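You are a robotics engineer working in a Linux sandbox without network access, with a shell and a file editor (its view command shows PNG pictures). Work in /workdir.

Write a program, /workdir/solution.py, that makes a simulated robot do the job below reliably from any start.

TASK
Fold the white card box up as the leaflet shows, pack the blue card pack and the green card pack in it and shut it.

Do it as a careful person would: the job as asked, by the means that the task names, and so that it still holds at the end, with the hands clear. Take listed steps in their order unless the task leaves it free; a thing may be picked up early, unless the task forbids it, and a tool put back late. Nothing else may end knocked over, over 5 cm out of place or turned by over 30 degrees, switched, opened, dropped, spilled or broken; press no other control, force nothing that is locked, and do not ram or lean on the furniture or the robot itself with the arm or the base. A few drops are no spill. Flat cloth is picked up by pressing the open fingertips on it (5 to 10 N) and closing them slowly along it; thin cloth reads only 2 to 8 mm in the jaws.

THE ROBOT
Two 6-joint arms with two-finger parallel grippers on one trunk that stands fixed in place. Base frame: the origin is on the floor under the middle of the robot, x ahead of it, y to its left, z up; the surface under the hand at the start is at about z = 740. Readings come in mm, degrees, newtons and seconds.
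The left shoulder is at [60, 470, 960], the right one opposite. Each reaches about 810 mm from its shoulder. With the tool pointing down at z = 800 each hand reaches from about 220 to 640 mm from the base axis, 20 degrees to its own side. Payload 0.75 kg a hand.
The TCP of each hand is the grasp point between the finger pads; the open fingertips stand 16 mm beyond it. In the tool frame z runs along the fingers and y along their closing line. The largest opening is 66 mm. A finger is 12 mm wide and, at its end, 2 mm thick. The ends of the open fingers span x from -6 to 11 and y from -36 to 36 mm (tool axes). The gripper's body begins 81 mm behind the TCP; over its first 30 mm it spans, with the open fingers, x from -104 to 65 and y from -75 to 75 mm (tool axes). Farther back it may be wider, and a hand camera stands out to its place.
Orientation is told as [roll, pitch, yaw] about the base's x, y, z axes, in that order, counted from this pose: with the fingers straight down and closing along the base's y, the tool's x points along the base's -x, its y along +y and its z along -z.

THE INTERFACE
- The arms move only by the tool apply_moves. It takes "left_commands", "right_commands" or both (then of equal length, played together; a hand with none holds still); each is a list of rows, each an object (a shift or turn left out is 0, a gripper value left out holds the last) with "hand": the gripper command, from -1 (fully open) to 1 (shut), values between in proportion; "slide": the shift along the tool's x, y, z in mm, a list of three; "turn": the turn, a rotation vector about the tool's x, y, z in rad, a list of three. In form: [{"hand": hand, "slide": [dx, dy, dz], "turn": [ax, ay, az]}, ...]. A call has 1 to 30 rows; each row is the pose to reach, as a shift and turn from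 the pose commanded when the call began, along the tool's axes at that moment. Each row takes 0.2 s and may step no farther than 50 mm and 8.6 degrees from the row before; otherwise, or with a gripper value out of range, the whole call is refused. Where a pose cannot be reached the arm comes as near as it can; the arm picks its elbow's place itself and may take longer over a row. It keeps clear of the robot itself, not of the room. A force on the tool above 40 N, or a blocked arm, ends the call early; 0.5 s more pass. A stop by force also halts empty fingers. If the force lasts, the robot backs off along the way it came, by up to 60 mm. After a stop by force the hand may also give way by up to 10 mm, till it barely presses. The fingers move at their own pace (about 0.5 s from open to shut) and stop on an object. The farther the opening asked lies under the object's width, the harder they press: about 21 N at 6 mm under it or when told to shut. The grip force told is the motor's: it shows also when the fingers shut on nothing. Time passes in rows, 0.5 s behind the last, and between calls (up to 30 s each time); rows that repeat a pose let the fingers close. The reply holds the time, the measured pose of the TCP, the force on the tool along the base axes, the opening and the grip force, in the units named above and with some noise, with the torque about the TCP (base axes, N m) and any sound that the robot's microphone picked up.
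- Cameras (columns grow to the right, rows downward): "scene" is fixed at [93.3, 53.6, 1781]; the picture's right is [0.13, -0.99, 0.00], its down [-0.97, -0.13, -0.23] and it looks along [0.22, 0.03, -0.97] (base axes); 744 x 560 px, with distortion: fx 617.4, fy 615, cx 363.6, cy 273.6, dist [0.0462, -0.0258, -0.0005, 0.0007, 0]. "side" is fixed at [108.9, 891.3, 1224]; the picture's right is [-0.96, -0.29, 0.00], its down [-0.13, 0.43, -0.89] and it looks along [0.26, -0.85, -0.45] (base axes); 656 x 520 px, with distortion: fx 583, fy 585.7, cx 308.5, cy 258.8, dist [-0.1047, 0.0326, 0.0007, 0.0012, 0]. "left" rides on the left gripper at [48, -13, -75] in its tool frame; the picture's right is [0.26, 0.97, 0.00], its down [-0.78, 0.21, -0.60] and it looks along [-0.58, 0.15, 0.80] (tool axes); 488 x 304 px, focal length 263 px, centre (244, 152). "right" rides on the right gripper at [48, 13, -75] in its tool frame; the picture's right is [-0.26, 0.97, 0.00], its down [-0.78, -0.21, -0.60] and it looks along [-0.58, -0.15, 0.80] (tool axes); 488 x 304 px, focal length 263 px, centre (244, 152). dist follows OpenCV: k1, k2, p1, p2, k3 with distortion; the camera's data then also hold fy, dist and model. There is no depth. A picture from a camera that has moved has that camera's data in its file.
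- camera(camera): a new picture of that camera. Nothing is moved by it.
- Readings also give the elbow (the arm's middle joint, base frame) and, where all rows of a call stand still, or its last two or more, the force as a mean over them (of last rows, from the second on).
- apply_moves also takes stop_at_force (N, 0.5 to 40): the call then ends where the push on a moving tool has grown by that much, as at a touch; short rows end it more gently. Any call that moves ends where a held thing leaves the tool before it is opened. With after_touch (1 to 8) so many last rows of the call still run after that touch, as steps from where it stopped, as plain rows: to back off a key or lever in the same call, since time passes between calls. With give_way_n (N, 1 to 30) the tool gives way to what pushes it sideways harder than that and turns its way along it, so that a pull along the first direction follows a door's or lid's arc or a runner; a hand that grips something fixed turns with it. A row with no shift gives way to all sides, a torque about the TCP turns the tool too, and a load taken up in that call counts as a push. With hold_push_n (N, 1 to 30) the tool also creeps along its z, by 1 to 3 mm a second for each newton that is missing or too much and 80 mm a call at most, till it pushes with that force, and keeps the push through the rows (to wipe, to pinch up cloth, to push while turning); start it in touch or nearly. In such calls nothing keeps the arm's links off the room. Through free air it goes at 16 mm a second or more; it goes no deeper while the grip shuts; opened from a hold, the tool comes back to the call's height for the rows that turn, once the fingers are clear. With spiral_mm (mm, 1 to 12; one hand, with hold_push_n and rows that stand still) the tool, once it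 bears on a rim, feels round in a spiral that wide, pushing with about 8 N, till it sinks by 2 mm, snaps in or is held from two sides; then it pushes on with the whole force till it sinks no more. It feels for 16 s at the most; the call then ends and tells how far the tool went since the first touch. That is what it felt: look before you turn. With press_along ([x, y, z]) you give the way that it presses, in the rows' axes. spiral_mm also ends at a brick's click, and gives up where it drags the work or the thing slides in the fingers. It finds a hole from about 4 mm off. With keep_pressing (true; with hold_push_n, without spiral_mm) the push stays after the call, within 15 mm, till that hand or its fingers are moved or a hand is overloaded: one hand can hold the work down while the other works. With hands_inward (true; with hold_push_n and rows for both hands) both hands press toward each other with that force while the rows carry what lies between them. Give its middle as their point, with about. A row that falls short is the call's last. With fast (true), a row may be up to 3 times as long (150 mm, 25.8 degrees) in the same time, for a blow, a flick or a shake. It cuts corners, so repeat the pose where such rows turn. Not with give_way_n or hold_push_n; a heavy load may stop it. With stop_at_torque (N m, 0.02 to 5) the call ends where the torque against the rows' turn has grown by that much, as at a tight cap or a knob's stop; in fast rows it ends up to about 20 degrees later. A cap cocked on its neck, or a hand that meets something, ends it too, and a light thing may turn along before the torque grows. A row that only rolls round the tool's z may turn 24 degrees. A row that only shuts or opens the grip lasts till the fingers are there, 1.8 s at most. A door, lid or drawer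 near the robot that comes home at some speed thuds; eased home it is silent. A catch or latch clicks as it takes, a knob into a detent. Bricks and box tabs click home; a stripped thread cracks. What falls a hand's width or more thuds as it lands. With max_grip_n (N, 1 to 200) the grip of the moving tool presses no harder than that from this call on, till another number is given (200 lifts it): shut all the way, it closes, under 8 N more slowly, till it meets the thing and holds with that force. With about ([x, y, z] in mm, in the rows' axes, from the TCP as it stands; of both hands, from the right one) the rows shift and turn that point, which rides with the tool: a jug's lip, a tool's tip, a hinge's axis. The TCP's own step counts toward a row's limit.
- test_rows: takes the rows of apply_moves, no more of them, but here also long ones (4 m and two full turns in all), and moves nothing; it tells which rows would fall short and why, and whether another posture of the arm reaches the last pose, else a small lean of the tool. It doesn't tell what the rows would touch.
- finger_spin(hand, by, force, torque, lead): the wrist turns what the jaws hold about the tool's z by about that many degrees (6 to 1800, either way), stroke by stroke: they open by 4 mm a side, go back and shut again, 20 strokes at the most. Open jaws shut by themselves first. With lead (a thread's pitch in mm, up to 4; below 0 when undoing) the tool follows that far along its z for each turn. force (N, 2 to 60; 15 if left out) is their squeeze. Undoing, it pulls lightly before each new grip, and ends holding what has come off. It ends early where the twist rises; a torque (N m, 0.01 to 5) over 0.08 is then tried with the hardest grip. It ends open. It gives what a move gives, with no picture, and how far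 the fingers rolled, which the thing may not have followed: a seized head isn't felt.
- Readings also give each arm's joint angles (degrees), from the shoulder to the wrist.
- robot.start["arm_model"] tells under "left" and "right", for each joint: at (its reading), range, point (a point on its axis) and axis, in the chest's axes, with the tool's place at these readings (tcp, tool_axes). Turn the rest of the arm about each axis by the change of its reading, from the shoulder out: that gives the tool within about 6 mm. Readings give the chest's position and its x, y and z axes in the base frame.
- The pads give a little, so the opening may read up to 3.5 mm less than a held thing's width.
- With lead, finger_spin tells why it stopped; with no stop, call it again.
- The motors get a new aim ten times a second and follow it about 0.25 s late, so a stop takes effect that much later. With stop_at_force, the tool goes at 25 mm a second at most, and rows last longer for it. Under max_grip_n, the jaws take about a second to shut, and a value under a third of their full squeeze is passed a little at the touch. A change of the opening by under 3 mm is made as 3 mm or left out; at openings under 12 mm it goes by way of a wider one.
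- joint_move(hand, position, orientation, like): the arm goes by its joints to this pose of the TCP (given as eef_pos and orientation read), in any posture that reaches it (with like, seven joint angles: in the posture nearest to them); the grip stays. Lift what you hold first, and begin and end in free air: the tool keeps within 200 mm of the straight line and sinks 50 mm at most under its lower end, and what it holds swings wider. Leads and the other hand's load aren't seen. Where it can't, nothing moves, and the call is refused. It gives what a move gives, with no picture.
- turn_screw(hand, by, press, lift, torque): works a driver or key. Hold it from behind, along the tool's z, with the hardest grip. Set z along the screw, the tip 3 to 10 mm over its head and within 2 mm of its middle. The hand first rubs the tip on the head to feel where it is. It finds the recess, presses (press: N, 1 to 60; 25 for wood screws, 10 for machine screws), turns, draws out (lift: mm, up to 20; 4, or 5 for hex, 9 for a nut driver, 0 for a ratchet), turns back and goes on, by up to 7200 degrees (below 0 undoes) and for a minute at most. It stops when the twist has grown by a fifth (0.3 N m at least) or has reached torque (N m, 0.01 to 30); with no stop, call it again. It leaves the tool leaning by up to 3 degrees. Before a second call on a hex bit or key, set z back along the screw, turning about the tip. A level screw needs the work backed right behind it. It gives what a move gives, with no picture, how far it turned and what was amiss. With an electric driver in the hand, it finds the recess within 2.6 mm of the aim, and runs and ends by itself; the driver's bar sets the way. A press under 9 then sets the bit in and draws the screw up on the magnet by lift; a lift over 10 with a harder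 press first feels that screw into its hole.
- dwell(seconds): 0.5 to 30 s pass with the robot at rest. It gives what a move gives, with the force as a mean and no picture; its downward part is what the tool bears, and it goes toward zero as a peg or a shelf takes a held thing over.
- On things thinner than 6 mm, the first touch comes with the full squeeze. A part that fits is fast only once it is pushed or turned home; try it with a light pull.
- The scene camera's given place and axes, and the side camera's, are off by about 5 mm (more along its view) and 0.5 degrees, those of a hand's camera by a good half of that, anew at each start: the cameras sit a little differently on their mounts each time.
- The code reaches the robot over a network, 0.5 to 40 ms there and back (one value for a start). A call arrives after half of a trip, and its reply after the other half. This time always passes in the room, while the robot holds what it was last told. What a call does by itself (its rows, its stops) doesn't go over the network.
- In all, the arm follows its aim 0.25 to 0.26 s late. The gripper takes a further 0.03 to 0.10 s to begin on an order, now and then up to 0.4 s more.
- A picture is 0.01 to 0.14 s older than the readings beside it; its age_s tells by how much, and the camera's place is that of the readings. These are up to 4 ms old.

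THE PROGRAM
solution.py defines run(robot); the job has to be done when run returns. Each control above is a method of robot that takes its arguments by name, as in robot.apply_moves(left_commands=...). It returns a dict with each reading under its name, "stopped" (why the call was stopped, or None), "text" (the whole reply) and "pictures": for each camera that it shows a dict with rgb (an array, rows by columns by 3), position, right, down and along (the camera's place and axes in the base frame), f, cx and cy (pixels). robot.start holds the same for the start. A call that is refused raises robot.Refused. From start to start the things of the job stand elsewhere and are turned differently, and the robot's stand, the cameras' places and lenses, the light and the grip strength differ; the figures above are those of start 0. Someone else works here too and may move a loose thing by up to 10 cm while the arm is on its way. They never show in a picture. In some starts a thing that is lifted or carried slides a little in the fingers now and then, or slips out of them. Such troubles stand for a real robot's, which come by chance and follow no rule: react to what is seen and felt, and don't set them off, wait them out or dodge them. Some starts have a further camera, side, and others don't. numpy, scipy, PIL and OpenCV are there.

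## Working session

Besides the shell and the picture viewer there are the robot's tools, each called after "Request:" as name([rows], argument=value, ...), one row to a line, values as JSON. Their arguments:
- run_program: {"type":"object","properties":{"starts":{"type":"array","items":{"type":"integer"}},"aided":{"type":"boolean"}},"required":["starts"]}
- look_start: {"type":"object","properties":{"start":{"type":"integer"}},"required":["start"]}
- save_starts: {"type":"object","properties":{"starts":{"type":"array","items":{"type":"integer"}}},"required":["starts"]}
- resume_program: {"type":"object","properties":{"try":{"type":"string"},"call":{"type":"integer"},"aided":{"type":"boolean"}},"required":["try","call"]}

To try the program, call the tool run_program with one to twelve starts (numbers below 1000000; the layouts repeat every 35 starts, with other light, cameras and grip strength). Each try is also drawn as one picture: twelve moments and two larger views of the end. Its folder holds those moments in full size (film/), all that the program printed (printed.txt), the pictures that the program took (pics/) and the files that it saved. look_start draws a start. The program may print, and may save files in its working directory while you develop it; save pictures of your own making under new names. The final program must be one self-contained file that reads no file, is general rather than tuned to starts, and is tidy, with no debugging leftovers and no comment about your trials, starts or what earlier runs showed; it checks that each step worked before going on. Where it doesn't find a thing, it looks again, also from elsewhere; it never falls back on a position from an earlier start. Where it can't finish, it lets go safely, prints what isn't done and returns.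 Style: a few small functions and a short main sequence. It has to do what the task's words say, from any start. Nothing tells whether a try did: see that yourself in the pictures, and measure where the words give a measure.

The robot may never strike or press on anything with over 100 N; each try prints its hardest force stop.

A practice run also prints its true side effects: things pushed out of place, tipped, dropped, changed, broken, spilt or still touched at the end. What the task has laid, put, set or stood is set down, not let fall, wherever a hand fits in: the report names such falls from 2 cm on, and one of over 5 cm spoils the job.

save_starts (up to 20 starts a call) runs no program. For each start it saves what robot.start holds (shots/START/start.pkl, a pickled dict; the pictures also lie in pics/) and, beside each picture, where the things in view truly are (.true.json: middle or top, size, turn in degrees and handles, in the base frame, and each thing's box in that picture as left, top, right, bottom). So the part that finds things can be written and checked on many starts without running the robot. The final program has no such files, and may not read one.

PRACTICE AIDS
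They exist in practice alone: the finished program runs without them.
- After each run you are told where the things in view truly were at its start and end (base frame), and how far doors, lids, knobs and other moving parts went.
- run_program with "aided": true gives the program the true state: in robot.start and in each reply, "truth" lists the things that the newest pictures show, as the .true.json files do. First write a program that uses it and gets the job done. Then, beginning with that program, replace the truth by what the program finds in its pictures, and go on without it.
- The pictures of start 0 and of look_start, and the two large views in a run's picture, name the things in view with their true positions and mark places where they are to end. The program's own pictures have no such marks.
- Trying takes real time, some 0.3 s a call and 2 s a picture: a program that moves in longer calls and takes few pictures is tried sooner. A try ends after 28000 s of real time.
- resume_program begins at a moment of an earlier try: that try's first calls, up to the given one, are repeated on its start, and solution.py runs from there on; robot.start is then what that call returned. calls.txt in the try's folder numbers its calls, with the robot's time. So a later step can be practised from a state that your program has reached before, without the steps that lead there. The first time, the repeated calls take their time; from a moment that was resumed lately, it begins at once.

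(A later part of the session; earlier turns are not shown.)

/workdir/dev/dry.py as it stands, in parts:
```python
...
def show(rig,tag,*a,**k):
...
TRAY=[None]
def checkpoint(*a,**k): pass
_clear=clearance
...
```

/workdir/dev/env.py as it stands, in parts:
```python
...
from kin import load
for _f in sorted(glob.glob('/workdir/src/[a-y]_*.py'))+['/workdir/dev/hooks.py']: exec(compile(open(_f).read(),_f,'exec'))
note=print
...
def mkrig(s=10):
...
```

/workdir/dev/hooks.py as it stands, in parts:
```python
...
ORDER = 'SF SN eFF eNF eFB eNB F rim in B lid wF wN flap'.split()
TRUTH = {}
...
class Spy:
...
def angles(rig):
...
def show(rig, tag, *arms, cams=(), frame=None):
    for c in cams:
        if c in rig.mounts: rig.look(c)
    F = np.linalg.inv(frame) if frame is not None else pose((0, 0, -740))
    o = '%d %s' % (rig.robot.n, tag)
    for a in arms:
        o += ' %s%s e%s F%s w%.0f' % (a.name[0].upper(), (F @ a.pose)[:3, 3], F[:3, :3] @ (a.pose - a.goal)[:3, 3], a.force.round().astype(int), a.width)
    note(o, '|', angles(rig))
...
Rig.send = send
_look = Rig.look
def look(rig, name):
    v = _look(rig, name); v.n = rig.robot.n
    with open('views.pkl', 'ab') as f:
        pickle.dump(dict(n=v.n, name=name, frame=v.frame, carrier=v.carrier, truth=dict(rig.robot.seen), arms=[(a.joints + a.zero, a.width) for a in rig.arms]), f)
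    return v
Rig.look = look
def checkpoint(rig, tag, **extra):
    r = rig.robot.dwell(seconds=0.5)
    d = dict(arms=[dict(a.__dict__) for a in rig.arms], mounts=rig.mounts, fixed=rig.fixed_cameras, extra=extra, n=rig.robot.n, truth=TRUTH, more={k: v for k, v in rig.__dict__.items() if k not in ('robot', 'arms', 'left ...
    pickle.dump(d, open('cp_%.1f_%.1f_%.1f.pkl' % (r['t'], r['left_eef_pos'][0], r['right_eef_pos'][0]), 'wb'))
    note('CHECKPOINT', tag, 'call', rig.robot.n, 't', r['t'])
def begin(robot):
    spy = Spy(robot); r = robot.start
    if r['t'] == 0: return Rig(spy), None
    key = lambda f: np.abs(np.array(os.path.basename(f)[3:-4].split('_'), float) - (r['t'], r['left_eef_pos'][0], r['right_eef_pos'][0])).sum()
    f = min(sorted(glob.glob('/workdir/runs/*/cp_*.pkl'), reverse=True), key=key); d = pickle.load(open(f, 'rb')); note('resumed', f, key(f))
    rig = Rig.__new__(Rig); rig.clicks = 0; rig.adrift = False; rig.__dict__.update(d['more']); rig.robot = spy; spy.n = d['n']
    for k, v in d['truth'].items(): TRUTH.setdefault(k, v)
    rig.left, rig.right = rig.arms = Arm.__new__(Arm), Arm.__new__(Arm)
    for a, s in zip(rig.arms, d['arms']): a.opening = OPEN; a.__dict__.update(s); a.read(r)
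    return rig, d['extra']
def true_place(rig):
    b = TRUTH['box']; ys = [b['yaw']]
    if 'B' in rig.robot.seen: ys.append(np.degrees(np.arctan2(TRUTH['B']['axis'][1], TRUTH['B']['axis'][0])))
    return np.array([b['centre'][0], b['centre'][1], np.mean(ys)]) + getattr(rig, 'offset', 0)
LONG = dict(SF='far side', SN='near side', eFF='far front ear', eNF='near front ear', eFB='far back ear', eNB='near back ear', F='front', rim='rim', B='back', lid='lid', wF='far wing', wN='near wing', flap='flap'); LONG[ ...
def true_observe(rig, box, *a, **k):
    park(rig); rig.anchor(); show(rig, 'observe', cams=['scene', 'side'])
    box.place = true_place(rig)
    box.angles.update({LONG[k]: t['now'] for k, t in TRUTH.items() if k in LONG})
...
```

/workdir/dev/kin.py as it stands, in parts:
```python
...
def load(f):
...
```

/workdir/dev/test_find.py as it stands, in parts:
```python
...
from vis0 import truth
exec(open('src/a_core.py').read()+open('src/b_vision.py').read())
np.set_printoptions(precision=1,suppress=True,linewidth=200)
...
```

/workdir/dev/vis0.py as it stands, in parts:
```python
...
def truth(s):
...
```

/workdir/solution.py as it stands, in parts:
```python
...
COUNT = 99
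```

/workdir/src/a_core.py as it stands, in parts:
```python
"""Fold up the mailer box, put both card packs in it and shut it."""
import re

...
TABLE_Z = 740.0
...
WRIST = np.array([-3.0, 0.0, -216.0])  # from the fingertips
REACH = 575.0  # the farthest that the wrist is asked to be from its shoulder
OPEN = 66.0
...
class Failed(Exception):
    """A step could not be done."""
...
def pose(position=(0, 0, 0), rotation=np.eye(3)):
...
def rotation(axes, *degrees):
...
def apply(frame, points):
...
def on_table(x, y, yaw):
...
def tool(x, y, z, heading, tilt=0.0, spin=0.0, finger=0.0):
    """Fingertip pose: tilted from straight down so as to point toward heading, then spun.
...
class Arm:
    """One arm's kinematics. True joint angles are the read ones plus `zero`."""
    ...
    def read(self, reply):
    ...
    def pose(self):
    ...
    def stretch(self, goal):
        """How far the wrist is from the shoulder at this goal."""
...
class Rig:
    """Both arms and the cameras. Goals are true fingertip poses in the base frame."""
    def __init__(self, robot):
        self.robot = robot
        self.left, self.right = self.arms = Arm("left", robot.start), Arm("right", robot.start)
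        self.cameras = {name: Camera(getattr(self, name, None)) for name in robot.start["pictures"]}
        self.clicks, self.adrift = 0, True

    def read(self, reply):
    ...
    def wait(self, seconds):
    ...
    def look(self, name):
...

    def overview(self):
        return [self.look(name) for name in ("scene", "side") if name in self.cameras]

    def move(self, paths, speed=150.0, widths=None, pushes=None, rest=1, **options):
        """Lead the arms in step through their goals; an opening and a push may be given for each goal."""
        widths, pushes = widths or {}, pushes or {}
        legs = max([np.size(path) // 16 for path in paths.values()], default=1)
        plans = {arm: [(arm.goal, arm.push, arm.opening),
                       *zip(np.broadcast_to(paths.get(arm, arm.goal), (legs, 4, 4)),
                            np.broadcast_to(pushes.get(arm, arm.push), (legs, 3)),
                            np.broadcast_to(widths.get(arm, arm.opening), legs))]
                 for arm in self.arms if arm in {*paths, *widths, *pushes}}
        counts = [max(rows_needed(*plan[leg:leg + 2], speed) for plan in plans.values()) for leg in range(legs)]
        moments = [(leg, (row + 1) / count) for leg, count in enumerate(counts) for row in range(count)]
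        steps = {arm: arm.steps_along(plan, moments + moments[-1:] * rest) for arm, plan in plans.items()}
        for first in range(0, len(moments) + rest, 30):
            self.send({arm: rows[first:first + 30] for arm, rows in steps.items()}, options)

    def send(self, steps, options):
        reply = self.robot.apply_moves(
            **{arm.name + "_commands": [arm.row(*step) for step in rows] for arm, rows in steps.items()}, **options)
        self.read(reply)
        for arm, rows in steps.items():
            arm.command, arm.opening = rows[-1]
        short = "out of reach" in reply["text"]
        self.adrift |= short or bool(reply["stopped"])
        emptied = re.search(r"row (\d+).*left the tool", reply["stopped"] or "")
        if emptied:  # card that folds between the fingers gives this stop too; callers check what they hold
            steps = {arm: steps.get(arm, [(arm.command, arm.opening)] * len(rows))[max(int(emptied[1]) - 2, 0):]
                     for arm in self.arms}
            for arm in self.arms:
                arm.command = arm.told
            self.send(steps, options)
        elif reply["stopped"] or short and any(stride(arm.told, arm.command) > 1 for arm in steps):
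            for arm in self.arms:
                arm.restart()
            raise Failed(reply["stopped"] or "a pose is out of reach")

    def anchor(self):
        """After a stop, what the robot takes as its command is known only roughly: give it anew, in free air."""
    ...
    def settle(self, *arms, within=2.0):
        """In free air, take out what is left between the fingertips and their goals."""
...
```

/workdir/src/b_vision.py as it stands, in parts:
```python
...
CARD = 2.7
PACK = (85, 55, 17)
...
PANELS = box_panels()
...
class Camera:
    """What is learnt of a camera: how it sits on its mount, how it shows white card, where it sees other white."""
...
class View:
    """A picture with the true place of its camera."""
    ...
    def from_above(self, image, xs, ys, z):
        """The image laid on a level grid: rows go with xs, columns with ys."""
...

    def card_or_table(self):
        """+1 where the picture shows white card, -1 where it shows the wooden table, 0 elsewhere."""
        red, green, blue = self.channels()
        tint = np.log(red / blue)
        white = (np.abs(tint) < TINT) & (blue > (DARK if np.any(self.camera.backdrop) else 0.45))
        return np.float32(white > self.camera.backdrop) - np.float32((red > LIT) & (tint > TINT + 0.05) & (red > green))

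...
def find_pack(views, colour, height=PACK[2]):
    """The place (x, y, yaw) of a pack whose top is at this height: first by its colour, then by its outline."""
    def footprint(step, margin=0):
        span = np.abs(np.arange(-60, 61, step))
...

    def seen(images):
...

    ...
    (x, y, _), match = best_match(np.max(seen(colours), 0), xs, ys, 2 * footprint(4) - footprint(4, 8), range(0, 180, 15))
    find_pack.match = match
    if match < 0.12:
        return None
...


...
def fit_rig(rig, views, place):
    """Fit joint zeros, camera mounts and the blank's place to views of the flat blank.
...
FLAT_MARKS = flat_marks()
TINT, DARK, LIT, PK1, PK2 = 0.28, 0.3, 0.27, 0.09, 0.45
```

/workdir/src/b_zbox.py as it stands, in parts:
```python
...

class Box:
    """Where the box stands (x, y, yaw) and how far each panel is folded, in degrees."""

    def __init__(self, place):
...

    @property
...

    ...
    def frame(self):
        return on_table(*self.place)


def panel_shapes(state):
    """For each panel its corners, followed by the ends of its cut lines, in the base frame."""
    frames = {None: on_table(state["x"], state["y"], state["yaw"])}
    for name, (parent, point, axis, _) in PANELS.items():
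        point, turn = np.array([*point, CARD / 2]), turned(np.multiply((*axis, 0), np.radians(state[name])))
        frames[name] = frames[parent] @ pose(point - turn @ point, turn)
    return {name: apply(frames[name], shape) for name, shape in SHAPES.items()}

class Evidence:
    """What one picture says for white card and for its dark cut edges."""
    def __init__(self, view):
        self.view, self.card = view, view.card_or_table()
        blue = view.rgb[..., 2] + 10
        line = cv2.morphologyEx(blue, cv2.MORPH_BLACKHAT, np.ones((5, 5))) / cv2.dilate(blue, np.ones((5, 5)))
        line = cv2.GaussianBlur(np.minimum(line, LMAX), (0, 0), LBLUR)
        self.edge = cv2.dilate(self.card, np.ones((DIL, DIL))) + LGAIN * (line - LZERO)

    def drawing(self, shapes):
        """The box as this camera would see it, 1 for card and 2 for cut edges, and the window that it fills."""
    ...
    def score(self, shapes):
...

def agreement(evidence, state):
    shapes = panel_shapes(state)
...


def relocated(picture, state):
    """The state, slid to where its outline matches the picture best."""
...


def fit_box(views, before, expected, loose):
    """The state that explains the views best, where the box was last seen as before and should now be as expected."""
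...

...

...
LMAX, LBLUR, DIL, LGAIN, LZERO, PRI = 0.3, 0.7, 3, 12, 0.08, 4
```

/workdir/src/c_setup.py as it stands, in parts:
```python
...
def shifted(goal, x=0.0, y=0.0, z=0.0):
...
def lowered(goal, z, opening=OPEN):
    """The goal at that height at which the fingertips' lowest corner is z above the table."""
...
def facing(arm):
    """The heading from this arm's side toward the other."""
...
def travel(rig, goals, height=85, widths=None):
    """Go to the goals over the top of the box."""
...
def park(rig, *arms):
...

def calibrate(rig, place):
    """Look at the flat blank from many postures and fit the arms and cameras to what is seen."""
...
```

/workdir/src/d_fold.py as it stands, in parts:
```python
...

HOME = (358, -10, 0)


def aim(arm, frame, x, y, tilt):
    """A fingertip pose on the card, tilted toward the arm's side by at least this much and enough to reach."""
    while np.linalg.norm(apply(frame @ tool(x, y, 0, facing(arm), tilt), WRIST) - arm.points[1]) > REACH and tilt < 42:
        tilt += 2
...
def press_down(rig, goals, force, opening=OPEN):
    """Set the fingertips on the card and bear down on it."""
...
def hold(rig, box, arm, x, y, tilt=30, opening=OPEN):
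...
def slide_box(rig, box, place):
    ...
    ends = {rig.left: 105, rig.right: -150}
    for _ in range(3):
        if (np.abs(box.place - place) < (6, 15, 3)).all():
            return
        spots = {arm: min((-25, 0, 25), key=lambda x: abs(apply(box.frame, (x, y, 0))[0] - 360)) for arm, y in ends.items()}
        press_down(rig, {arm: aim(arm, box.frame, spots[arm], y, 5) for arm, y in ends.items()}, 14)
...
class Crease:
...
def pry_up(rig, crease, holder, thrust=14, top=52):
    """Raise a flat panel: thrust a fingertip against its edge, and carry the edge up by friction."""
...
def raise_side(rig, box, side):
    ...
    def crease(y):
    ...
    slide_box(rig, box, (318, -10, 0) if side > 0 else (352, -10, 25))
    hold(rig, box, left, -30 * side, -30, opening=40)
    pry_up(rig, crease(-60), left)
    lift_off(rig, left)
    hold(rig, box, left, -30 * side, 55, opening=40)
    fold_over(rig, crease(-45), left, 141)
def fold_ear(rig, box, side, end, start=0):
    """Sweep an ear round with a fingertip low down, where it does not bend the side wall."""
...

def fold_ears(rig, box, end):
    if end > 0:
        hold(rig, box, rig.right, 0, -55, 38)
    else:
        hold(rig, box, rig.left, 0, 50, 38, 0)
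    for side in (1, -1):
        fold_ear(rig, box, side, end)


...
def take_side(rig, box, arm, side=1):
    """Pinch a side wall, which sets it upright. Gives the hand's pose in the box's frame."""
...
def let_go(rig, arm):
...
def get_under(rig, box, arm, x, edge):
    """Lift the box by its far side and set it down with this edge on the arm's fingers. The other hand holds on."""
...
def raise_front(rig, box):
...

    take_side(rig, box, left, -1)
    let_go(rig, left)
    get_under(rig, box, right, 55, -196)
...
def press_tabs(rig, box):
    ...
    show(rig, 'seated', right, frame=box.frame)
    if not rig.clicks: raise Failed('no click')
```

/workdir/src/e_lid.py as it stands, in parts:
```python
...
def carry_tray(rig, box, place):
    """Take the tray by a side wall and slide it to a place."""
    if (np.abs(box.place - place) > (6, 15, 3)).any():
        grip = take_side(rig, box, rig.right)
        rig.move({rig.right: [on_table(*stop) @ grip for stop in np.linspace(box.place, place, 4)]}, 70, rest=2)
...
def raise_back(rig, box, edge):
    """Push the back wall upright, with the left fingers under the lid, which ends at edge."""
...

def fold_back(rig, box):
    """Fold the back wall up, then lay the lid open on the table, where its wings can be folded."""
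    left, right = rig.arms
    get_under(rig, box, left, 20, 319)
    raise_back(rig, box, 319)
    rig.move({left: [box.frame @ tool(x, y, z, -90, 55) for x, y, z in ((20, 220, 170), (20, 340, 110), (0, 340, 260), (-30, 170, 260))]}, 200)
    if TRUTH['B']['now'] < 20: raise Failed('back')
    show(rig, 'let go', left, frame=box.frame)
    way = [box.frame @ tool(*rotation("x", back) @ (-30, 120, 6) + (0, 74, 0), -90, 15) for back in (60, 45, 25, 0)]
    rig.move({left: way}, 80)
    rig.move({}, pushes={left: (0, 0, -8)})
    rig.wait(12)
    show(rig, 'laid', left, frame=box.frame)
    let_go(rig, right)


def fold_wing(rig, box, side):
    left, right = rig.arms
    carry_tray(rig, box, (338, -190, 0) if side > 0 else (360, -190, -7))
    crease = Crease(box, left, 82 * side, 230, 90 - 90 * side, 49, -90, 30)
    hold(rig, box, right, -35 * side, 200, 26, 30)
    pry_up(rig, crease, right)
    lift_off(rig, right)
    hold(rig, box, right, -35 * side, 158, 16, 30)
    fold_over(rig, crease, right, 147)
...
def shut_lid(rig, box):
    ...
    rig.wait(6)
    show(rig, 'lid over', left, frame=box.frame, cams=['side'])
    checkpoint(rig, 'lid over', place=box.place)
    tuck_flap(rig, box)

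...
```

```bash
cd /workdir && python3 - <<'P'
p='src/b_vision.py'; s=open(p).read()
s=s.replace("def card_or_table(self):","def card_or_table(self, dimmest=0.45):").replace("(blue > (DARK if np.any(self.camera.backdrop) else 0.45))","(blue > dimmest)")
s=s.replace("    find_pack.match = match\n","")
s=s.replace("\nTINT, DARK, LIT, PK1, PK2 = 0.28, 0.3, 0.27, 0.09, 0.45","").replace("TINT + 0.05","0.33").replace("TINT","0.28").replace("LIT","0.27").replace("PK1","0.09").replace("PK2","0.45")
open(p,'w').write(s)

p='src/b_zbox.py'; s=open(p).read()
s=s.replace("view, view.card_or_table()","view, view.card_or_table(dimmest=0.3)")
s=s.replace('''        line = cv2.GaussianBlur(np.minimum(line, LMAX), (0, 0), LBLUR)
        self.edge = cv2.dilate(self.card, np.ones((DIL, DIL))) + LGAIN * (line - LZERO)
''','''        self.edge = self.card + 12 * (cv2.GaussianBlur(np.minimum(line, 0.3), (0, 0), 0.7) - 0.08)
''')
i=s.index("def agreement("); j=s.index("def relocated(")
s=s[:i]+s[j:]
i=s.index("def fit_box(")
s=s[:i]+'''def fit_box(views, before, expected):
    """The state that explains the views best, for a box last seen as before and since folded toward expected."""
    evidence, hoped = [Evidence(view) for view in views], before | expected

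    def merit(state):
        shapes, surprise = panel_shapes(state), sum(np.log1p(((state[name] - hoped[name]) / 6) ** 2) for name in PANELS)
        return sum(picture.score(shapes) for picture in evidence) - 4 * surprise

    guesses = []
    for state in [hoped] + [{key: (before[key] + hoped[key]) / 2 for key in before}] * (len(expected) > 1):
        state = max((relocated(evidence[0], state | {"yaw": state["yaw"] + turn}) for turn in range(-30, 31, 3)), key=merit)
        for name in [*expected] * 2:
            state = max([state] + [state | {name: angle} for angle in range(0, 125, 4)], key=merit)
        guesses.append(state)
    state = max(guesses, key=merit)
    rigid = TRAY if before["front"] == TRAY["front"] else ()
    steps = {"x": 1, "y": 1, "yaw": 0.4} | {name: 2 for name in PANELS if hoped[name] and name not in rigid}
    best = merit(state)
    for size in (2, 2, 1, 1, 0.5, 0.25):
        for key, step in [*steps.items(), *((key, -step) for key, step in steps.items())]:
            while (score := merit(trial := state | {key: state[key] + size * step})) > best:
                state, best = trial, score
    area = sum(np.count_nonzero(picture.drawing(panel_shapes(state))[0]) for picture in evidence)
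    note('   fit %.2f' % (best / area))
    return state if best > 0.4 * area else None
'''
s=s.replace("\n\nclass Box:",'''TRAY = {"front": 90.1, "rim": 93, "inner": 87, "far side": 90, "near side": 90,
        "far front ear": 90, "near front ear": 90}  # the angles that the locked front wall keeps


class Box:''')
open(p,'w').write(s)

p='src/c_setup.py'; s=open(p).read()
i=s.index("def calibrate(")
s=s[:i]+'''# ---------------------------------------------------------------- looking

def overview(rig):
    """What the fixed cameras see with the hands out of the way."""
    if not rig.views:
        park(rig)
        rig.anchor()
        rig.views = [rig.look(name) for name in ("scene", "side") if name in rig.cameras]
    return rig.views


def hand_views(rig, postures, middle=0.0):
    """What each hand's camera sees from these postures, mirrored for the two hands about y = middle."""
    views = []
    for arm, side in ((rig.left, -1), (rig.right, 1)):
        for x, y, z, heading, tilt, spin in postures:
            goal = tool(x, middle - side * y, TABLE_Z + z, side * heading, tilt, side * spin)
            rig.move({arm: goal}, 200, widths={arm: OPEN}, rest=3)
            views.append(rig.look(arm.name))
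        park(rig, arm)
    return views


def search(rig, thing, find):
    """Find a thing with the fixed cameras or, failing that, with the hands' cameras from all along the table."""
    found = find(overview(rig))
    if found is None:
        close = hand_views(rig, [(330, 430, 220, 10, -10, 0), (330, 140, 260, 30, -10, 0)])
        found = find(overview(rig) + close)
    if found is None:
        raise Failed(f"{thing} is not to be seen")
    return found


def observe(rig, box, expected=None):
    box.state = search(rig, "the box", lambda views: fit_box(views, box.state, expected or {}))
    compare(rig, box)


def find_box(rig):
    """Find the flat blank, look at it from many postures, and fit the arms and cameras to what is seen."""
    postures = [(340, 150, 110, 60, 20, 20), (360, 100, 90, 80, 5, -60), (340, 130, 130, 85, -15, 0),
                (350, 110, 80, 70, 25, 80), (330, 190, 70, 90, 35, 0), (340, 60, 120, 60, 10, 130)]
    for _ in range(3):
        place = search(rig, "the flat box", find_blank)
        views = hand_views(rig, postures, place[1] / 2) + overview(rig)
        if np.abs(search(rig, "the flat box", find_blank) - place).max() > 3:
            continue
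        place, agreement = fit_rig(rig, views, place)
        note("calibrated", place, agreement, np.degrees(rig.left.zero), np.degrees(rig.right.zero))
        if agreement > 0.5:
            box = Box(place)
            for camera in rig.cameras.values():
                camera.white = np.median([view.white for view in views if view.camera is camera], axis=0)
            for view in overview(rig):
                view.camera.backdrop = backdrop(view, box)
            return box
    raise Failed("the cameras do not agree on where the flat box lies")
'''
open(p,'w').write(s)

p='src/b_zbox.py'; s=open(p).read()
s=s.replace("def relocated(",'''def backdrop(view, box):
    """Where the view shows neither the table nor the box."""
    image, window = Evidence(view).drawing(panel_shapes(box.state))
    surface = view.card_or_table()
    other = surface >= 0
    other[window] &= cv2.dilate(np.uint8((image > 0) & (surface[window] > 0)), np.ones((9, 9))) == 0
    return other


def relocated(''')
open(p,'w').write(s)

p='src/a_core.py'; s=open(p).read()
i=s.index("    def overview(self):"); j=s.index("    def move(")
s=s[:i]+s[j:]
s=s.replace("self.clicks, self.adrift = 0, True","self.views, self.clicks, self.adrift = [], 0, True")
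s=s.replace("        self.read(reply)\n        for arm, rows in steps.items():","        self.read(reply)\n        self.views = []\n        for arm, rows in steps.items():")
open(p,'w').write(s)

p='src/d_fold.py'; s=open(p).read()
s=s.replace("while np.linalg.norm(apply(frame @ tool(x, y, 0, facing(arm), tilt), WRIST) - arm.points[1]) > REACH and tilt < 42:","while arm.stretch(frame @ tool(x, y, 0, facing(arm), tilt)) > REACH and tilt < 42:")
s=s.replace('''    hold(rig, box, left, -30 * side, -30, opening=40)
    pry_up(rig, crease(-60), left)
    lift_off(rig, left)
''','''    if box.state[SIDES[side] + " side"] < 15:
        hold(rig, box, left, -30 * side, -30, opening=40)
        pry_up(rig, crease(-60), left)
        lift_off(rig, left)
''').replace("HOME = (358, -10, 0)\n",'HOME = (358, -10, 0)\nSIDES = {1: "far", -1: "near"}\n')
s=s.replace('''def fold_ears(rig, box, end):
''','''def fold_ears(rig, box, end):
    slide_box(rig, box, HOME)
''').replace('''    for side in (1, -1):
        fold_ear(rig, box, side, end)
''','''    for side, name in SIDES.items():
        if box.state[f"{name} {'back' if end > 0 else 'front'} ear"] < 75:
            fold_ear(rig, box, side, end)
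''').replace("    if not rig.clicks: raise Failed('no click')\n","")
s=s.replace("    take_side(rig, box, left, -1)\n","    if box.state[\"front\"] < 10:\n        slide_box(rig, box, HOME)\n    take_side(rig, box, left, -1)\n")
s=s.replace('''    for _ in range(3):
        if (np.abs(box.place - place) < (6, 15, 3)).all():''','''    for _ in range(3):
        if (np.abs(box.place - place) < (7, 18, 4)).all():''')
open(p,'w').write(s)

p='src/e_lid.py'; s=open(p).read()
i=s.index("def fold_back("); j=s.index("def fold_wing(")
s=s[:i]+'''def fold_back(rig, box):
    left, right = rig.arms
    carry_tray(rig, box, HOME)
    get_under(rig, box, left, 20, 319)
    raise_back(rig, box, 319)
    rig.move({left: [box.frame @ tool(20, y, z, -90, 55) for y, z in ((220, 170), (350, 110))]}, 200)
    let_go(rig, right)


def lay_lid_open(rig, box):
    """Lay the lid back on the table, where its wings can be folded."""
    left, right = rig.arms
    take_side(rig, box, right)
    way = [box.frame @ tool(*rotation("x", back) @ (-30, 120, 6) + (0, 74, 0), -90, 15) for back in (60, 45, 25, 0)]
    travel(rig, {left: box.frame @ tool(-30, 170, 260, -90, 55)}, 260, {left: 24})
    rig.move({left: way}, 80)
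    rig.move({}, pushes={left: (0, 0, -8)})
    rig.wait(12)
    show(rig, 'laid', left, frame=box.frame)
    let_go(rig, right)


'''+s[j:]
s=s.replace('''    hold(rig, box, right, -35 * side, 200, 26, 30)
    pry_up(rig, crease, right)
    lift_off(rig, right)
''','''    if box.state[SIDES[side] + " wing"] < 15:
        hold(rig, box, right, -35 * side, 200, 26, 30)
        pry_up(rig, crease, right)
        lift_off(rig, right)
''').replace("    if (np.abs(box.place - place) > (6, 15, 3)).any():\n","    for _ in range(3):\n        if (np.abs(box.place - place) < (7, 18, 4)).all():\n            return\n")
s=s.replace("    checkpoint(rig, 'lid over', place=box.place)\n","").replace(", cams=['side']","")
open(p,'w').write(s)
p='src/d_fold.py'; s=open(p).read(); s=s.replace(", cams=['side']",""); open(p,'w').write(s)
P
cat > src/f_pack.py <<'P'


# ---------------------------------------------------------------- the packs

SLOTS = {"blue": (31, 8), "green": (-31, 8)}  # where the packs go, in the box's frame
BUSY = [(150, 520, -275, 335), (345, 420, -355, 460), (-100, 235, -900, 900)]  # the box, low hands, the robot


def locate_pack(rig, colour):
    """The pack's place, and the arm that is nearer to it."""
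    place = search(rig, f"the {colour} pack", lambda views: find_pack(views, colour))
    compare_pack(rig, colour, place)
    return place, rig.left if place[1] > 0 else rig.right


def lies_well(arm, x, y, margin):
    """Whether a pack here is out of the way of the folding and within easy reach."""
    return arm.stretch(tool(x, y, TABLE_Z, 0)) + margin < 600 and not any(
        x0 - margin < x < x1 + margin and y0 - margin < y < y1 + margin for x0, x1, y0, y1 in BUSY)


def free_spot(rig, arm, place):
    """The bare piece of table nearest to the pack where it would lie well, if there is one."""
    view, xs, ys = overview(rig)[0], np.arange(200, 640, 5.0), np.arange(-640, 700, 5.0)
    distance = np.hypot(xs[:, None] - place[0], ys - place[1])
    bare = np.float32((view.from_above(view.card_or_table(), xs, ys, TABLE_Z) < 0) | (distance < 65))
    spots = [(distance[i, j], xs[i], ys[j]) for i, j in np.argwhere(cv2.blur(bare, (21, 21), borderType=0) > 0.97)
             if distance[i, j] < 350 and lies_well(arm, xs[i], ys[j], 65)]
    return min(spots)[1:] if spots else None


def slide_pack_aside(rig, colour):
    """If the pack lies badly, draw it over the table with the fingertips to where it lies well."""
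    for _ in range(3):
        place, arm = locate_pack(rig, colour)
        spot = None if lies_well(arm, *place[:2], 50) else free_spot(rig, arm, place)
        if spot is None:
            return
        note('aside', colour, place, spot)
        start = shifted(aim(arm, on_table(0, 0, 0), max(place[0], 228), place[1], 0), z=PACK[2] - CARD)
        press_down(rig, {arm: start}, 7, 20)
        rig.move({arm: shifted(start, *(spot - place[:2]))}, 60, rest=2)


def take_pack(rig, box, colour):
    """Look at the pack from close by, then grip it by its long sides. Gives the arm that holds it."""
    place, arm = locate_pack(rig, colour)
    x, y, _ = apply(np.linalg.inv(box.frame), (*place[:2], TABLE_Z))
    base = (CARD + max(0, y - 74) * np.tan(np.radians(box.state["back"]))) * (abs(x) < 86 and -74 < y < 270)

    def hand(back, height):
        middle = np.degrees(np.arctan2(*(place[:2] - arm.points[1][:2])[::-1]))
        return tool(*place[:2], TABLE_Z + height, middle + (place[2] - middle + 90) % 180 - 90) @ pose((back, 0, 0))

    travel(rig, {arm: hand(20, 75 + base)}, 120, {arm: OPEN})
    rig.move({arm: arm.goal}, rest=2)
    closer = find_pack([rig.look(arm.name)], colour, base + PACK[2])
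    compare_pack(rig, colour, closer, 'close')
    if closer is None or np.linalg.norm((closer - place)[:2]) > 20:
        raise Failed(f"the {colour} pack is no longer where it was")
    place = closer
    rig.move({arm: [hand(0, 70 + base), hand(0, 28 + base)]})
    rig.settle(arm, within=1.5)
    rig.move({arm: hand(0, 4 + base)}, 40, rest=2)
    rig.move({}, widths={arm: 0}, rest=4, max_grip_n=12)
    show(rig, 'gripped', arm)
    check_grip(arm)
    return arm


def check_grip(arm):
    if not PACK[1] - 4 < arm.width < PACK[1] + 2:
        raise Failed("the pack is not in the fingers")


def stow_pack(rig, box, colour):
    carry_tray(rig, box, HOME)
    if np.abs(apply(np.linalg.inv(box.frame), (*locate_pack(rig, colour)[0][:2], TABLE_Z))[:2] / (86, 172) - (0, 0.57)).max() > 1:
        slide_pack_aside(rig, colour)
        observe(rig, box)
    arm = take_pack(rig, box, colour)
    slot = box.frame @ tool(*SLOTS[colour], CARD + 4, facing(arm))
    travel(rig, {arm: shifted(slot, z=70)}, 120 if arm.goal[1, 3] > slot[1, 3] else 85)
    check_grip(arm)
    rig.move({arm: shifted(slot, z=14)}, 60)
    rig.move({arm: slot}, 25, pushes={arm: (0, 0, -3)}, rest=2)
    show(rig, 'set', arm)
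    check_grip(arm)
    rig.move({}, widths={arm: 61}, pushes={arm: (0, 0, 0)}, rest=2, max_grip_n=200)
    lift_off(rig, arm, height=120)
    observe(rig, box)
    x, y, _ = apply(np.linalg.inv(box.frame), (*locate_pack(rig, colour)[0][:2], TABLE_Z))
    if abs(x) > 54 or not -18 < y < 30:
        raise Failed(f"the {colour} pack does not lie in the box")
P
cat > src/g_main.py <<'P'


# ---------------------------------------------------------------- the job

# What is done, how, and for the panels concerned the (least, likely, most) angle that it leaves.
STEPS = [
    ("raise the far side", partial(raise_side, side=1), {"far side": (70, 82, 100)}),
    ("raise the near side", partial(raise_side, side=-1), {"near side": (70, 82, 100)}),
    ("fold the back ears in", partial(fold_ears, end=1), {"far back ear": (70, 88, 125), "near back ear": (70, 88, 125)}),
    ("fold the front ears in", partial(fold_ears, end=-1), {"far front ear": (70, 88, 125), "near front ear": (70, 88, 125)}),
    ("raise the front", raise_front, {"front": (30, 51, 95), "rim": (-10, 23, 95)}),
    ("roll the front in and lock its tabs", roll_front, {name: (angle - 12, angle, angle + 12) for name, angle in TRAY.items()}),
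    ("square the back ears", square_ears, {"far back ear": (80, 92, 125), "near back ear": (80, 92, 125)}),
    ("raise the back", fold_back, {"back": (25, 45, 95)}),
    ("lay the lid open", lay_lid_open, {"back": (-8, 5, 16)}),
    ("fold the far wing in", partial(fold_wing, side=1), {"far wing": (78, 90, 115)}),
    ("fold the near wing in", partial(fold_wing, side=-1), {"near wing": (78, 90, 115)}),
    ("fold the flap in", fold_flap, {"flap": (45, 68, 100), "back": (-8, 8, 20)}),
    ("pack the blue pack", partial(stow_pack, colour="blue"), {}),
    ("pack the green pack", partial(stow_pack, colour="green"), {}),
    ("shut the lid", shut_lid, {"back": (82, 90, 98), "lid": (84, 92, 100), "flap": (0, 87, 180)}),
]


def release(rig):
    """Set down a pack that is still in a hand, then open both hands and stop pressing."""
    for arm in rig.arms:
        if arm.opening == 0 and arm.width > 40:
            rig.move({arm: lowered(arm.goal, 6)}, 40, rest=2)
    rig.move({}, widths={arm: max(arm.width + 6, 30) if arm.width < 60 else OPEN for arm in rig.arms},
             pushes={arm: (0, 0, 0) for arm in rig.arms}, rest=3, max_grip_n=200)
    lift_off(rig, *rig.arms, height=120)


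def do_step(rig, box, action, angles):
    """Do one step and look whether it has worked; try again if it has not."""
    for _ in range(4):
        try:
            if not box.state["flap"]:
                for colour in SLOTS:
                    slide_pack_aside(rig, colour)
                observe(rig, box)
            action(rig, box)
            trouble = None
        except Failed as reason:
            trouble = reason
            release(rig)
        observe(rig, box, {name: likely for name, (_, likely, _) in angles.items()})
        wrong = [name for name, (least, _, most) in angles.items() if not least <= box.state[name] <= most]
        if not wrong and not (trouble and not angles):
            if "inner" in angles:
                box.state |= TRAY
            return
        note('RETRY', trouble, wrong)
    raise Failed(trouble or "not folded far enough: " + ", ".join(wrong))


def run(robot):
    rig, left_to_do = Rig(robot), list(STEPS)
    try:
        box = find_box(rig)
        while left_to_do:
            do_step(rig, box, *left_to_do[0][1:])
            left_to_do.pop(0)
        print("The box is folded, packed and shut.")
    except (Failed, robot.Refused) as reason:
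        print(f"Stopped ({reason}). Not done: " + "; ".join(step[0] for step in left_to_do))
        with suppress(Failed, robot.Refused):
            release(rig)
            park(rig)
P
sed -i 's/^import re$/import re\nfrom contextlib import suppress\nfrom functools import partial/' src/a_core.py
python3 - <<'P'
p='/workdir/dev/hooks.py'; s=open(p).read()
s=s.replace("if c in rig.mounts","if c in rig.cameras").replace("frame=v.frame, carrier","white=v.white, backdrop=np.packbits(v.camera.backdrop) if np.any(v.camera.backdrop) and not SAVED.get(name) and not SAVED.update({name: 1}) else None, frame=v.frame, carrier").replace("_look = Rig.look","SAVED = {}\n_look = Rig.look")
i=s.index("def checkpoint("); j=s.index("def true_place(")
s=s[:i]+'''def checkpoint(rig, tag, **extra):
    r = rig.robot.dwell(seconds=0.5)
    d = dict(arms=[dict(a.__dict__) for a in rig.arms], cameras={k: (c.mount, c.white, c.backdrop) for k, c in rig.cameras.items()}, extra=extra, n=rig.robot.n, truth=TRUTH, more={k: v for k, v in rig.__dict__.items() if k not in ('robot', 'arms', 'left', 'right', 'cameras', 'views')})
    import gzip; pickle.dump(d, gzip.open('cp_%.1f_%.1f_%.1f.pkz' % (r['t'], r['left_eef_pos'][0], r['right_eef_pos'][0]), 'wb'))
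    note('CHECKPOINT', tag, 'call', rig.robot.n, 't', r['t'])
def begin(robot):
    import gzip
    spy = Spy(robot); r = robot.start
    if r['t'] == 0: return Rig(spy), None
    d = next(d for f in glob.glob('/workdir/runs/%s/cp_*.pkz' % RESUME[0]) if (d := pickle.load(gzip.open(f, 'rb')))['n'] == int(RESUME[1])); note('resumed', RESUME)
    rig = Rig.__new__(Rig); rig.views = []; rig.__dict__.update(d['more']); rig.robot = spy; spy.n = d['n']; rig.adrift = True
    for k, v in d['truth'].items(): TRUTH.setdefault(k, v)
    rig.left, rig.right = rig.arms = Arm.__new__(Arm), Arm.__new__(Arm)
    for a, s in zip(rig.arms, d['arms']): a.opening = OPEN; a.__dict__.update(s); a.read(r)
    rig.cameras = {k: Camera(getattr(rig, k, None)) for k in d['cameras']}
    for k, c in rig.cameras.items(): c.mount, c.white, c.backdrop = d['cameras'][k]
    return rig, d['extra']
'''+s[j:]
i=s.index("def true_observe(")
s=s[:i]+'''def compare(rig, box):
    o = '%d observe %s' % (rig.robot.n, box.place)
    s = rig.robot.seen
    if 'box' in s and hasattr(rig, 'offset'): o += ' err%s' % (box.place - true_place(rig))
    note(o, ' '.join('%s:%.0f%s' % (k, box.state[LONG[k]], '/%.0f' % s[k]['now'] if k in s else '') for k in ORDER if abs(box.state[LONG[k]] - LAST.get(k, 0)) > 5 or k in s and abs(box.state[LONG[k]] - s[k]['now']) > 7))
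    LAST.update({k: box.state[LONG[k]] for k in ORDER})
LAST = {}
def compare_pack(rig, colour, place, tag=''):
    t = rig.robot.seen.get(colour + ' card pack')
    if place is None: return note(rig.robot.n, 'pack', colour, tag, 'not found')
    if tag or np.abs(place - LAST.get(colour, 0))[:2].max() > 6:
        note(rig.robot.n, 'pack', colour, tag, place, 'err%s' % ((place - (*t['centre'][:2], t['yaw']) - rig.offset + 90) % 180 - 90) if t else '')
    LAST[colour] = place
'''
open(p,'w').write(s)
P
cat > dev/x9.py <<'P'
def run(robot):
    rig, st = begin(robot); box = None
    try:
        if st is None:
            box = find_box(rig); st = dict(state=box.state, next=0)
            if 'box' in TRUTH: rig.offset = box.place - true_place(rig); rig.offset[2] = 0; note('offset', rig.offset)
            checkpoint(rig, 'calibrated', **st)
        box = Box((0, 0, 0)); box.state = st['state']
        if st['next']: observe(rig, box)
        for i in range(st['next'], min(len(STEPS), st['next'] + COUNT)):
            do_step(rig, box, *STEPS[i][1:])
            checkpoint(rig, STEPS[i][0], state=box.state, next=i + 1)
        rig.robot.dwell(seconds=10); show(rig, 'end')
    except Failed as e:
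        note('FAILED', e); show(rig, 'failed', *rig.arms, cams=['side', 'scene'])
P
cat > dev/build.sh <<'P'
#!/bin/bash
# dev/build.sh experiment.py [number of steps] [run to resume] [call]
cd /workdir; (cat src/[a-y]_*.py dev/hooks.py $1; echo "COUNT = ${2:-99}; RESUME = '$3', '$4'") > solution.py; python3 -m py_compile solution.py
P
cat > tmp/d6.py <<'P'
exec(open('/workdir/dev/dry.py').read())
_o=observe
def observe(rig,box,expected=None):
    if TARGET: box.state.update(zip(('x','y','yaw'),TARGET.pop()))
    box.state.update(expected or {})
    _o(rig,box)
TARGET=[]
def wrap(f):
    def g(rig,box,place): TARGET[:]=[place]; f(rig,box,place); TARGET.clear()
    return g
slide_box=wrap(slide_box); carry_tray=wrap(carry_tray)
s=int(sys.argv[1]); T=truth(s); P={c:np.array((*T[c+' card pack']['centre'][:2],T[c+' card pack']['yaw'])) for c in SLOTS}
if len(sys.argv)>2: exec(sys.argv[2])
def note(*a):
    if a[0]=='aside': print('   ',*a); P[a[1]][:2]=a[3]
    if a[0]=='RETRY': print(*a)
compare_pack=lambda *a:None
find_pack=lambda views,c,h=0:P[c].copy()
rig.look=lambda n:None
V=[View(mkrig(s).robot.start['pictures']['scene'],Camera(None))]; V[0].card_or_table=lambda *a:-np.ones((560,744),np.float32)
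def overview(rig): park(rig); return V
_lo=lift_off
def lift_off(rig,*arms,height=85):
    if arms[0].opening==61: P['blue' if arms[0].goal[0,3]>358 else 'green'][:2]=arms[0].goal[:2,3]
    _lo(rig,*arms,height=height)
box=Box((*T['white card box']['centre'][:2],T['white card box']['yaw'])); park(rig)
for st in STEPS:
    print(st[0]); do_step(rig,box,*st[1:])
P
python3 tmp/d6.py 0 2>&1 | grep -v "Ltable': 11}\|wrist': 1[01]}"
```

```text
raise the far side
    aside blue [ 341. -277.   79.] (np.float64(340.0), np.float64(-420.0))
    aside green [415. 431. -54.] (np.float64(485.0), np.float64(430.0))
    .. {'Lleaf': 8}
raise the near side
fold the back ears in
fold the front ears in
    ear {'hands': 10, 'Rwrist': 8}
    ear {'Rwrist': 9, 'hands': 11}
raise the front
    lifted {'Rtable': 11}
    under {'Rtable': 11}
    parked {'step': 10}
roll the front in and lock its tabs
    seated {'Rjump': 9, 'hands': 11}
Traceback (most recent call last):
  File "/workdir/tmp/d6.py", line 28, in <module>
    print(st[0]); do_step(rig,box,*st[1:])
                  ~~~~~~~^^^^^^^^^^^^^^^^^
  File "/workdir/src/g_main.py", line 52, in do_step
    box.state |= TRAY
TypeError: cannot convert dictionary update sequence element #0 to a sequence
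```

```bash
cd /workdir && sed -i 's/TRAY\[/HULL[/g; s/^TRAY=/HULL=/' dev/dry.py && python3 - <<'P'
p='src/f_pack.py'; s=open(p).read()
s=s.replace("def slide_pack_aside(rig, colour):","def slide_pack_aside(rig, box, colour):")
s=s.replace('''        spot = None if lies_well(arm, *place[:2], 50) else free_spot(rig, arm, place)
        if spot is None:
''','''        if box.height_under(place) or lies_well(arm, *place[:2], 50) or not (spot := free_spot(rig, arm, place)):
''').replace('''60, rest=2)


def take_pack''','''60, rest=2)
        observe(rig, box)


def take_pack''')
s=s.replace('''    x, y, _ = apply(np.linalg.inv(box.frame), (*place[:2], TABLE_Z))
    base = (CARD + max(0, y - 74) * np.tan(np.radians(box.state["back"]))) * (abs(x) < 86 and -74 < y < 270)
''','''    base = box.height_under(place)
''')
i=s.index("    if np.abs(apply(np.linalg.inv(box.frame), (*locate"); j=s.index("    arm = take_pack")
s=s[:i]+"    slide_pack_aside(rig, box, colour)\n"+s[j:]
s=s.replace("    x, y, _ = apply(np.linalg.inv(box.frame), (*locate_pack(rig, colour)[0][:2], TABLE_Z))","    x, y = box.local(locate_pack(rig, colour)[0])")
open(p,'w').write(s)
p='src/b_zbox.py'; s=open(p).read()
s=s.replace('''        return on_table(*self.place)
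''','''        return on_table(*self.place)

    def local(self, place):
        return apply(np.linalg.inv(self.frame), (*place[:2], TABLE_Z))[:2]

    def height_under(self, place):
        """How high the floor or the open lid is at this place; 0 beside them."""
        x, y = self.local(place)
        return (CARD + max(0, y - 74) * np.sin(np.radians(self.state["back"]))) * (abs(x) < 86 and -74 < y < 270)
''')
open(p,'w').write(s)
p='src/g_main.py'; s=open(p).read()
s=s.replace('''                    slide_pack_aside(rig, colour)
                observe(rig, box)
''','''                    slide_pack_aside(rig, box, colour)
''')
open(p,'w').write(s)
P
python3 tmp/d6.py 0 2>&1 | grep -v "Ltable': 11}\|wrist': 1[01]}" | tail -n +16; dev/build.sh dev/x9.py; cat > dev/log.sh <<'P'
#!/bin/bash
# log of a run, naming each angle only where it changed
cd /workdir; python3 - "$@" <<'Q'
import sys,glob,re
runs=sorted(glob.glob('runs/*')); last=runs[-1][5:8]
pat=sys.argv[1] if len(sys.argv)>1 else ''
keep=sys.argv[2] if len(sys.argv)>2 else 'observe|FAIL|fail|!!|calib|offset|end|RETRY|pack|aside'
lo,hi=map(int,sys.argv[3:5]) if len(sys.argv)>4 else (0,9999)
for r in [r for r in runs if (r[5:8]==last and r.endswith('start'+pat if pat else '')) or (pat and r.endswith('/'+pat))]:
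    print('=====',r); seen={}; n=0; fits=[]; cps=[]
    def f(m):
        k,v=m[1],int(m[2]); o=seen.get(k,0)
        if abs(v-o)<2: return ''
        seen[k]=v; return m[0]
    def g(m):
        v=[int(x) for x in re.findall(r'-?\d+',m[0])]; o=seen.get('box',[0]*5)
        if max(abs(a-b) for a,b in zip(v,o))<2: return ''
        seen['box']=v; return m[0]
    for l in open(r+'/log.txt'):
        if m:=re.match(r'\d+',l): n=int(m[0])
        if l.startswith('   fit'): fits.append(float(l.split()[1])); continue
        if l.startswith('CHECK'): cps.append(l.split()[-3]); continue
        if re.search(keep,l) and lo<=n<=hi: print(re.sub(r' +',' ',re.sub(r'box\[[^\]]*\] \S+ t\d+',g,re.sub(r' (\w+)=(-?\d+)',f,l.rstrip()))).replace('observe ',''))
    print('checkpoints',*cps,'least fit',min(fits,default=0))
Q
P
```

```text
    seated {'Rjump': 9, 'hands': 11}
square the back ears
raise the back
    parked {'step': 10}
lay the lid open
fold the far wing in
    beside {'Lleaf': 9}
    held {'hands': 10}
    .. {'hands': 11}
fold the near wing in
    held {'hands': 10}
    .. {'hands': 11}
fold the flap in
    flap {'Ltable': 7}
    parked {'step': 11}
pack the blue pack
    parked {'step': 10}
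    set {'Rlimit': 9}
    .. {'step': 10, 'Rlimit': 9}
pack the green pack
    gripped {'Lleaf': -14}
shut the lid
```

Request:
run_program(starts=[7,24], aided=true)

```text
start 7: the program ran to its end; ended at 1550 s after 581 calls; force stops 1, the hardest at 42 N; side effects: order box on the floor; picture: runs/050_start7/film.png
truly, at the start (base frame, mm): white card box middle [408.0, 55.0, 741.0], turned 17.0 degrees; blue card pack middle [289.0, -299.0, 748.0], turned -179.0 degrees; white card box inside top [408.0, 57.0, 743.0], turned 17.0 degrees; green card pack middle [373.0, 500.0, 748.0], turned -140.0 degrees; white card box lid middle [349.0, 247.0, 741.0], turned to -0.0 degrees (shut 90.0, open 0.0); white card box right lid wing middle [447.0, 281.0, 741.0], turned to 0.0 degrees (shut 90.0, open 0.0); white card box lid flap middle [321.0, 337.0, 741.0], turned to 0.0 degrees (shut 90.0, open 0.0); white card box back wall middle [378.0, 154.0, 741.0], turned to -0.0 degrees (shut 90.0, open 0.0); white card box right back ear middle [489.0, 185.0, 741.0], turned to 0.0 degrees (shut 90.0, open 0.0); white card box left lid wing middle [249.0, 220.0, 741.0], turned to 0.0 degrees (shut 90.0, open 0.0); white card box left front ear middle [328.0, -75.0, 741.0], turned to -0.0 degrees (shut 90.0, open 0.0); white card box left side middle [298.0, 21.0, 741.0], turned to -0.0 degrees (shut 90.0, open 0.0); white card box left back ear middle [269.0, 117.0, 741.0], turned to 0.0 degrees (shut 90.0, open 0.0); white card box front wall middle [439.0, -43.0, 741.0], turned to -0.0 degrees (shut 90.0, open 0.0); white card box wall top middle [449.0, -74.0, 741.0], turned to -0.0 degrees (shut 90.0, open 0.0); white card box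 right side middle [519.0, 89.0, 741.0], turned to -0.0 degrees (shut 90.0, open 0.0)
truly, at the end (base frame, mm): corner carton middle [710.0, -405.0, 762.0], turned -94.0 degrees; wax tin middle [710.0, -300.0, 767.0], turned -79.0 degrees; chalk tub middle [790.0, 580.0, 777.0], turned -96.0 degrees
truly, parts that move: white card box lid turns from 90 (shut) to 0 (open) degrees: -0 at the start, -2.2 to 94.9 on the way, 94.8 at the end; white card box right lid wing turns from 90 (shut) to 0 (open) degrees: 0 at the start, 0 to 151.9 on the way, 90.4 at the end; white card box lid flap turns from 90 (shut) to 0 (open) degrees: 0 at the start, 0 to 114.9 on the way, 85.7 at the end; white card box back wall turns from 90 (shut) to 0 (open) degrees: -0 at the start, -0.5 to 90.7 on the way, 88 at the end; white card box right back ear turns from 90 (shut) to 0 (open) degrees: 0 at the start, -5.1 to 172 on the way, 89.9 at the end; white card box left lid wing turns from 90 (shut) to 0 (open) degrees: 0 at the start, 0 to 155 on the way, 88.4 at the end; white card box left front ear turns from 90 (shut) to 0 (open) degrees: -0 at the start, -6.5 to 172 on the way, 89.6 at the end; white card box left side turns from 90 (shut) to 0 (open) degrees: -0 at the start, -0 to 137.9 on the way, 91.1 at the end

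start 24: the program ran to its end; ended at 1079 s after 420 calls; force stops 0; side effects: none; picture: runs/050_start24/film.png
truly, at the start (base frame, mm): white card box middle [323.0, 54.0, 741.0], turned 23.0 degrees; blue card pack middle [477.0, -337.0, 748.0], turned -135.0 degrees; white card box inside top [322.0, 56.0, 743.0], turned 23.0 degrees; green card pack middle [457.0, 415.0, 748.0], turned 82.0 degrees; white card box wall top middle [376.0, -70.0, 741.0], turned to -0.0 degrees (shut 90.0, open 0.0); white card box inner wall middle [389.0, -99.0, 741.0], turned to -0.0 degrees (shut 90.0, open 0.0); white card box front wall middle [363.0, -40.0, 741.0], turned to -0.0 degrees (shut 90.0, open 0.0); white card box right lid wing middle [337.0, 284.0, 741.0], turned to 0.0 degrees (shut 90.0, open 0.0); white card box right back ear middle [389.0, 192.0, 741.0], turned to 0.0 degrees (shut 90.0, open 0.0); white card box left front ear middle [256.0, -83.0, 741.0], turned to -0.0 degrees (shut 90.0, open 0.0); leaflet middle [608.0, 99.0, 873.0], turned -91.0 degrees; white card box right front ear middle [468.0, 8.0, 741.0], turned to -0.0 degrees (shut 90.0, open 0.0); white card box left side middle [216.0, 9.0, 741.0], turned to -0.0 degrees (shut 90.0, open 0.0); white card box right side middle [429.0, 100.0, 741.0], turned to -0.0 degrees (shut 90.0, open 0.0); white card box lid middle [243.0, 239.0, 741.0], turned to -0.0 degrees (shut 90.0, open 0.0); white card box back wall middle [282.0, 149.0, 741.0], turned to -0.0 degrees (shut 90.0, open 0.0)
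truly, at the end (base frame, mm): white card box middle [354.0, -11.0, 741.0], turned 0.0 degrees; green card pack middle [321.0, -1.0, 751.0], turned 90.0 degrees; corner carton middle [660.0, -455.0, 762.0], turned -94.0 degrees; wax tin middle [660.0, -350.0, 767.0], turned -79.0 degrees; chalk tub middle [740.0, 530.0, 777.0], turned -96.0 degrees; staple carton middle [660.0, -240.0, 762.0], turned -103.0 degrees; white card box wall top middle [354.0, -82.0, 799.0], turned to 93.9 degrees (shut 90.0, open 0.0); paste tub middle [760.0, -450.0, 777.0], turned -82.0 degrees; white card box front wall middle [354.0, -85.0, 771.0], turned to 89.5 degrees (shut 90.0, open 0.0); white card box inner wall middle [354.0, -78.0, 770.0], turned to 85.4 degrees (shut 90.0, open 0.0); white card box lid flap middle [354.0, -73.0, 771.0], turned to 86.4 degrees (shut 90.0, open 0.0); eyelet carton middle [760.0, -340.0, 762.0], turned -88.0 degrees
truly, parts that move: white card box wall top turns from 90 (shut) to 0 (open) degrees: -0 at the start, -0.1 to 97.3 on the way, 93.9 at the end; white card box inner wall turns from 90 (shut) to 0 (open) degrees: -0 at the start, -0 to 110.2 on the way, 85.4 at the end; white card box front wall turns from 90 (shut) to 0 (open) degrees: -0 at the start, -0 to 90.6 on the way, 89.5 at the end; white card box right lid wing turns from 90 (shut) to 0 (open) degrees: 0 at the start, 0 to 151.3 on the way, 90.1 at the end; white card box right back ear turns from 90 (shut) to 0 (open) degrees: 0 at the start, -3.5 to 172 on the way, 92.3 at the end; white card box left front ear turns from 90 (shut) to 0 (open) degrees: -0 at the start, -6.9 to 172 on the way, 89.6 at the end; white card box right front ear turns from 90 (shut) to 0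 (open) degrees: -0 at the start, -3.5 to 169.1 on the way, 89.6 at the end; white card box left side turns from 90 (shut) to 0 (open) degrees: -0 at the start, -0 to 138.1 on the way, 89.8 at the end
```

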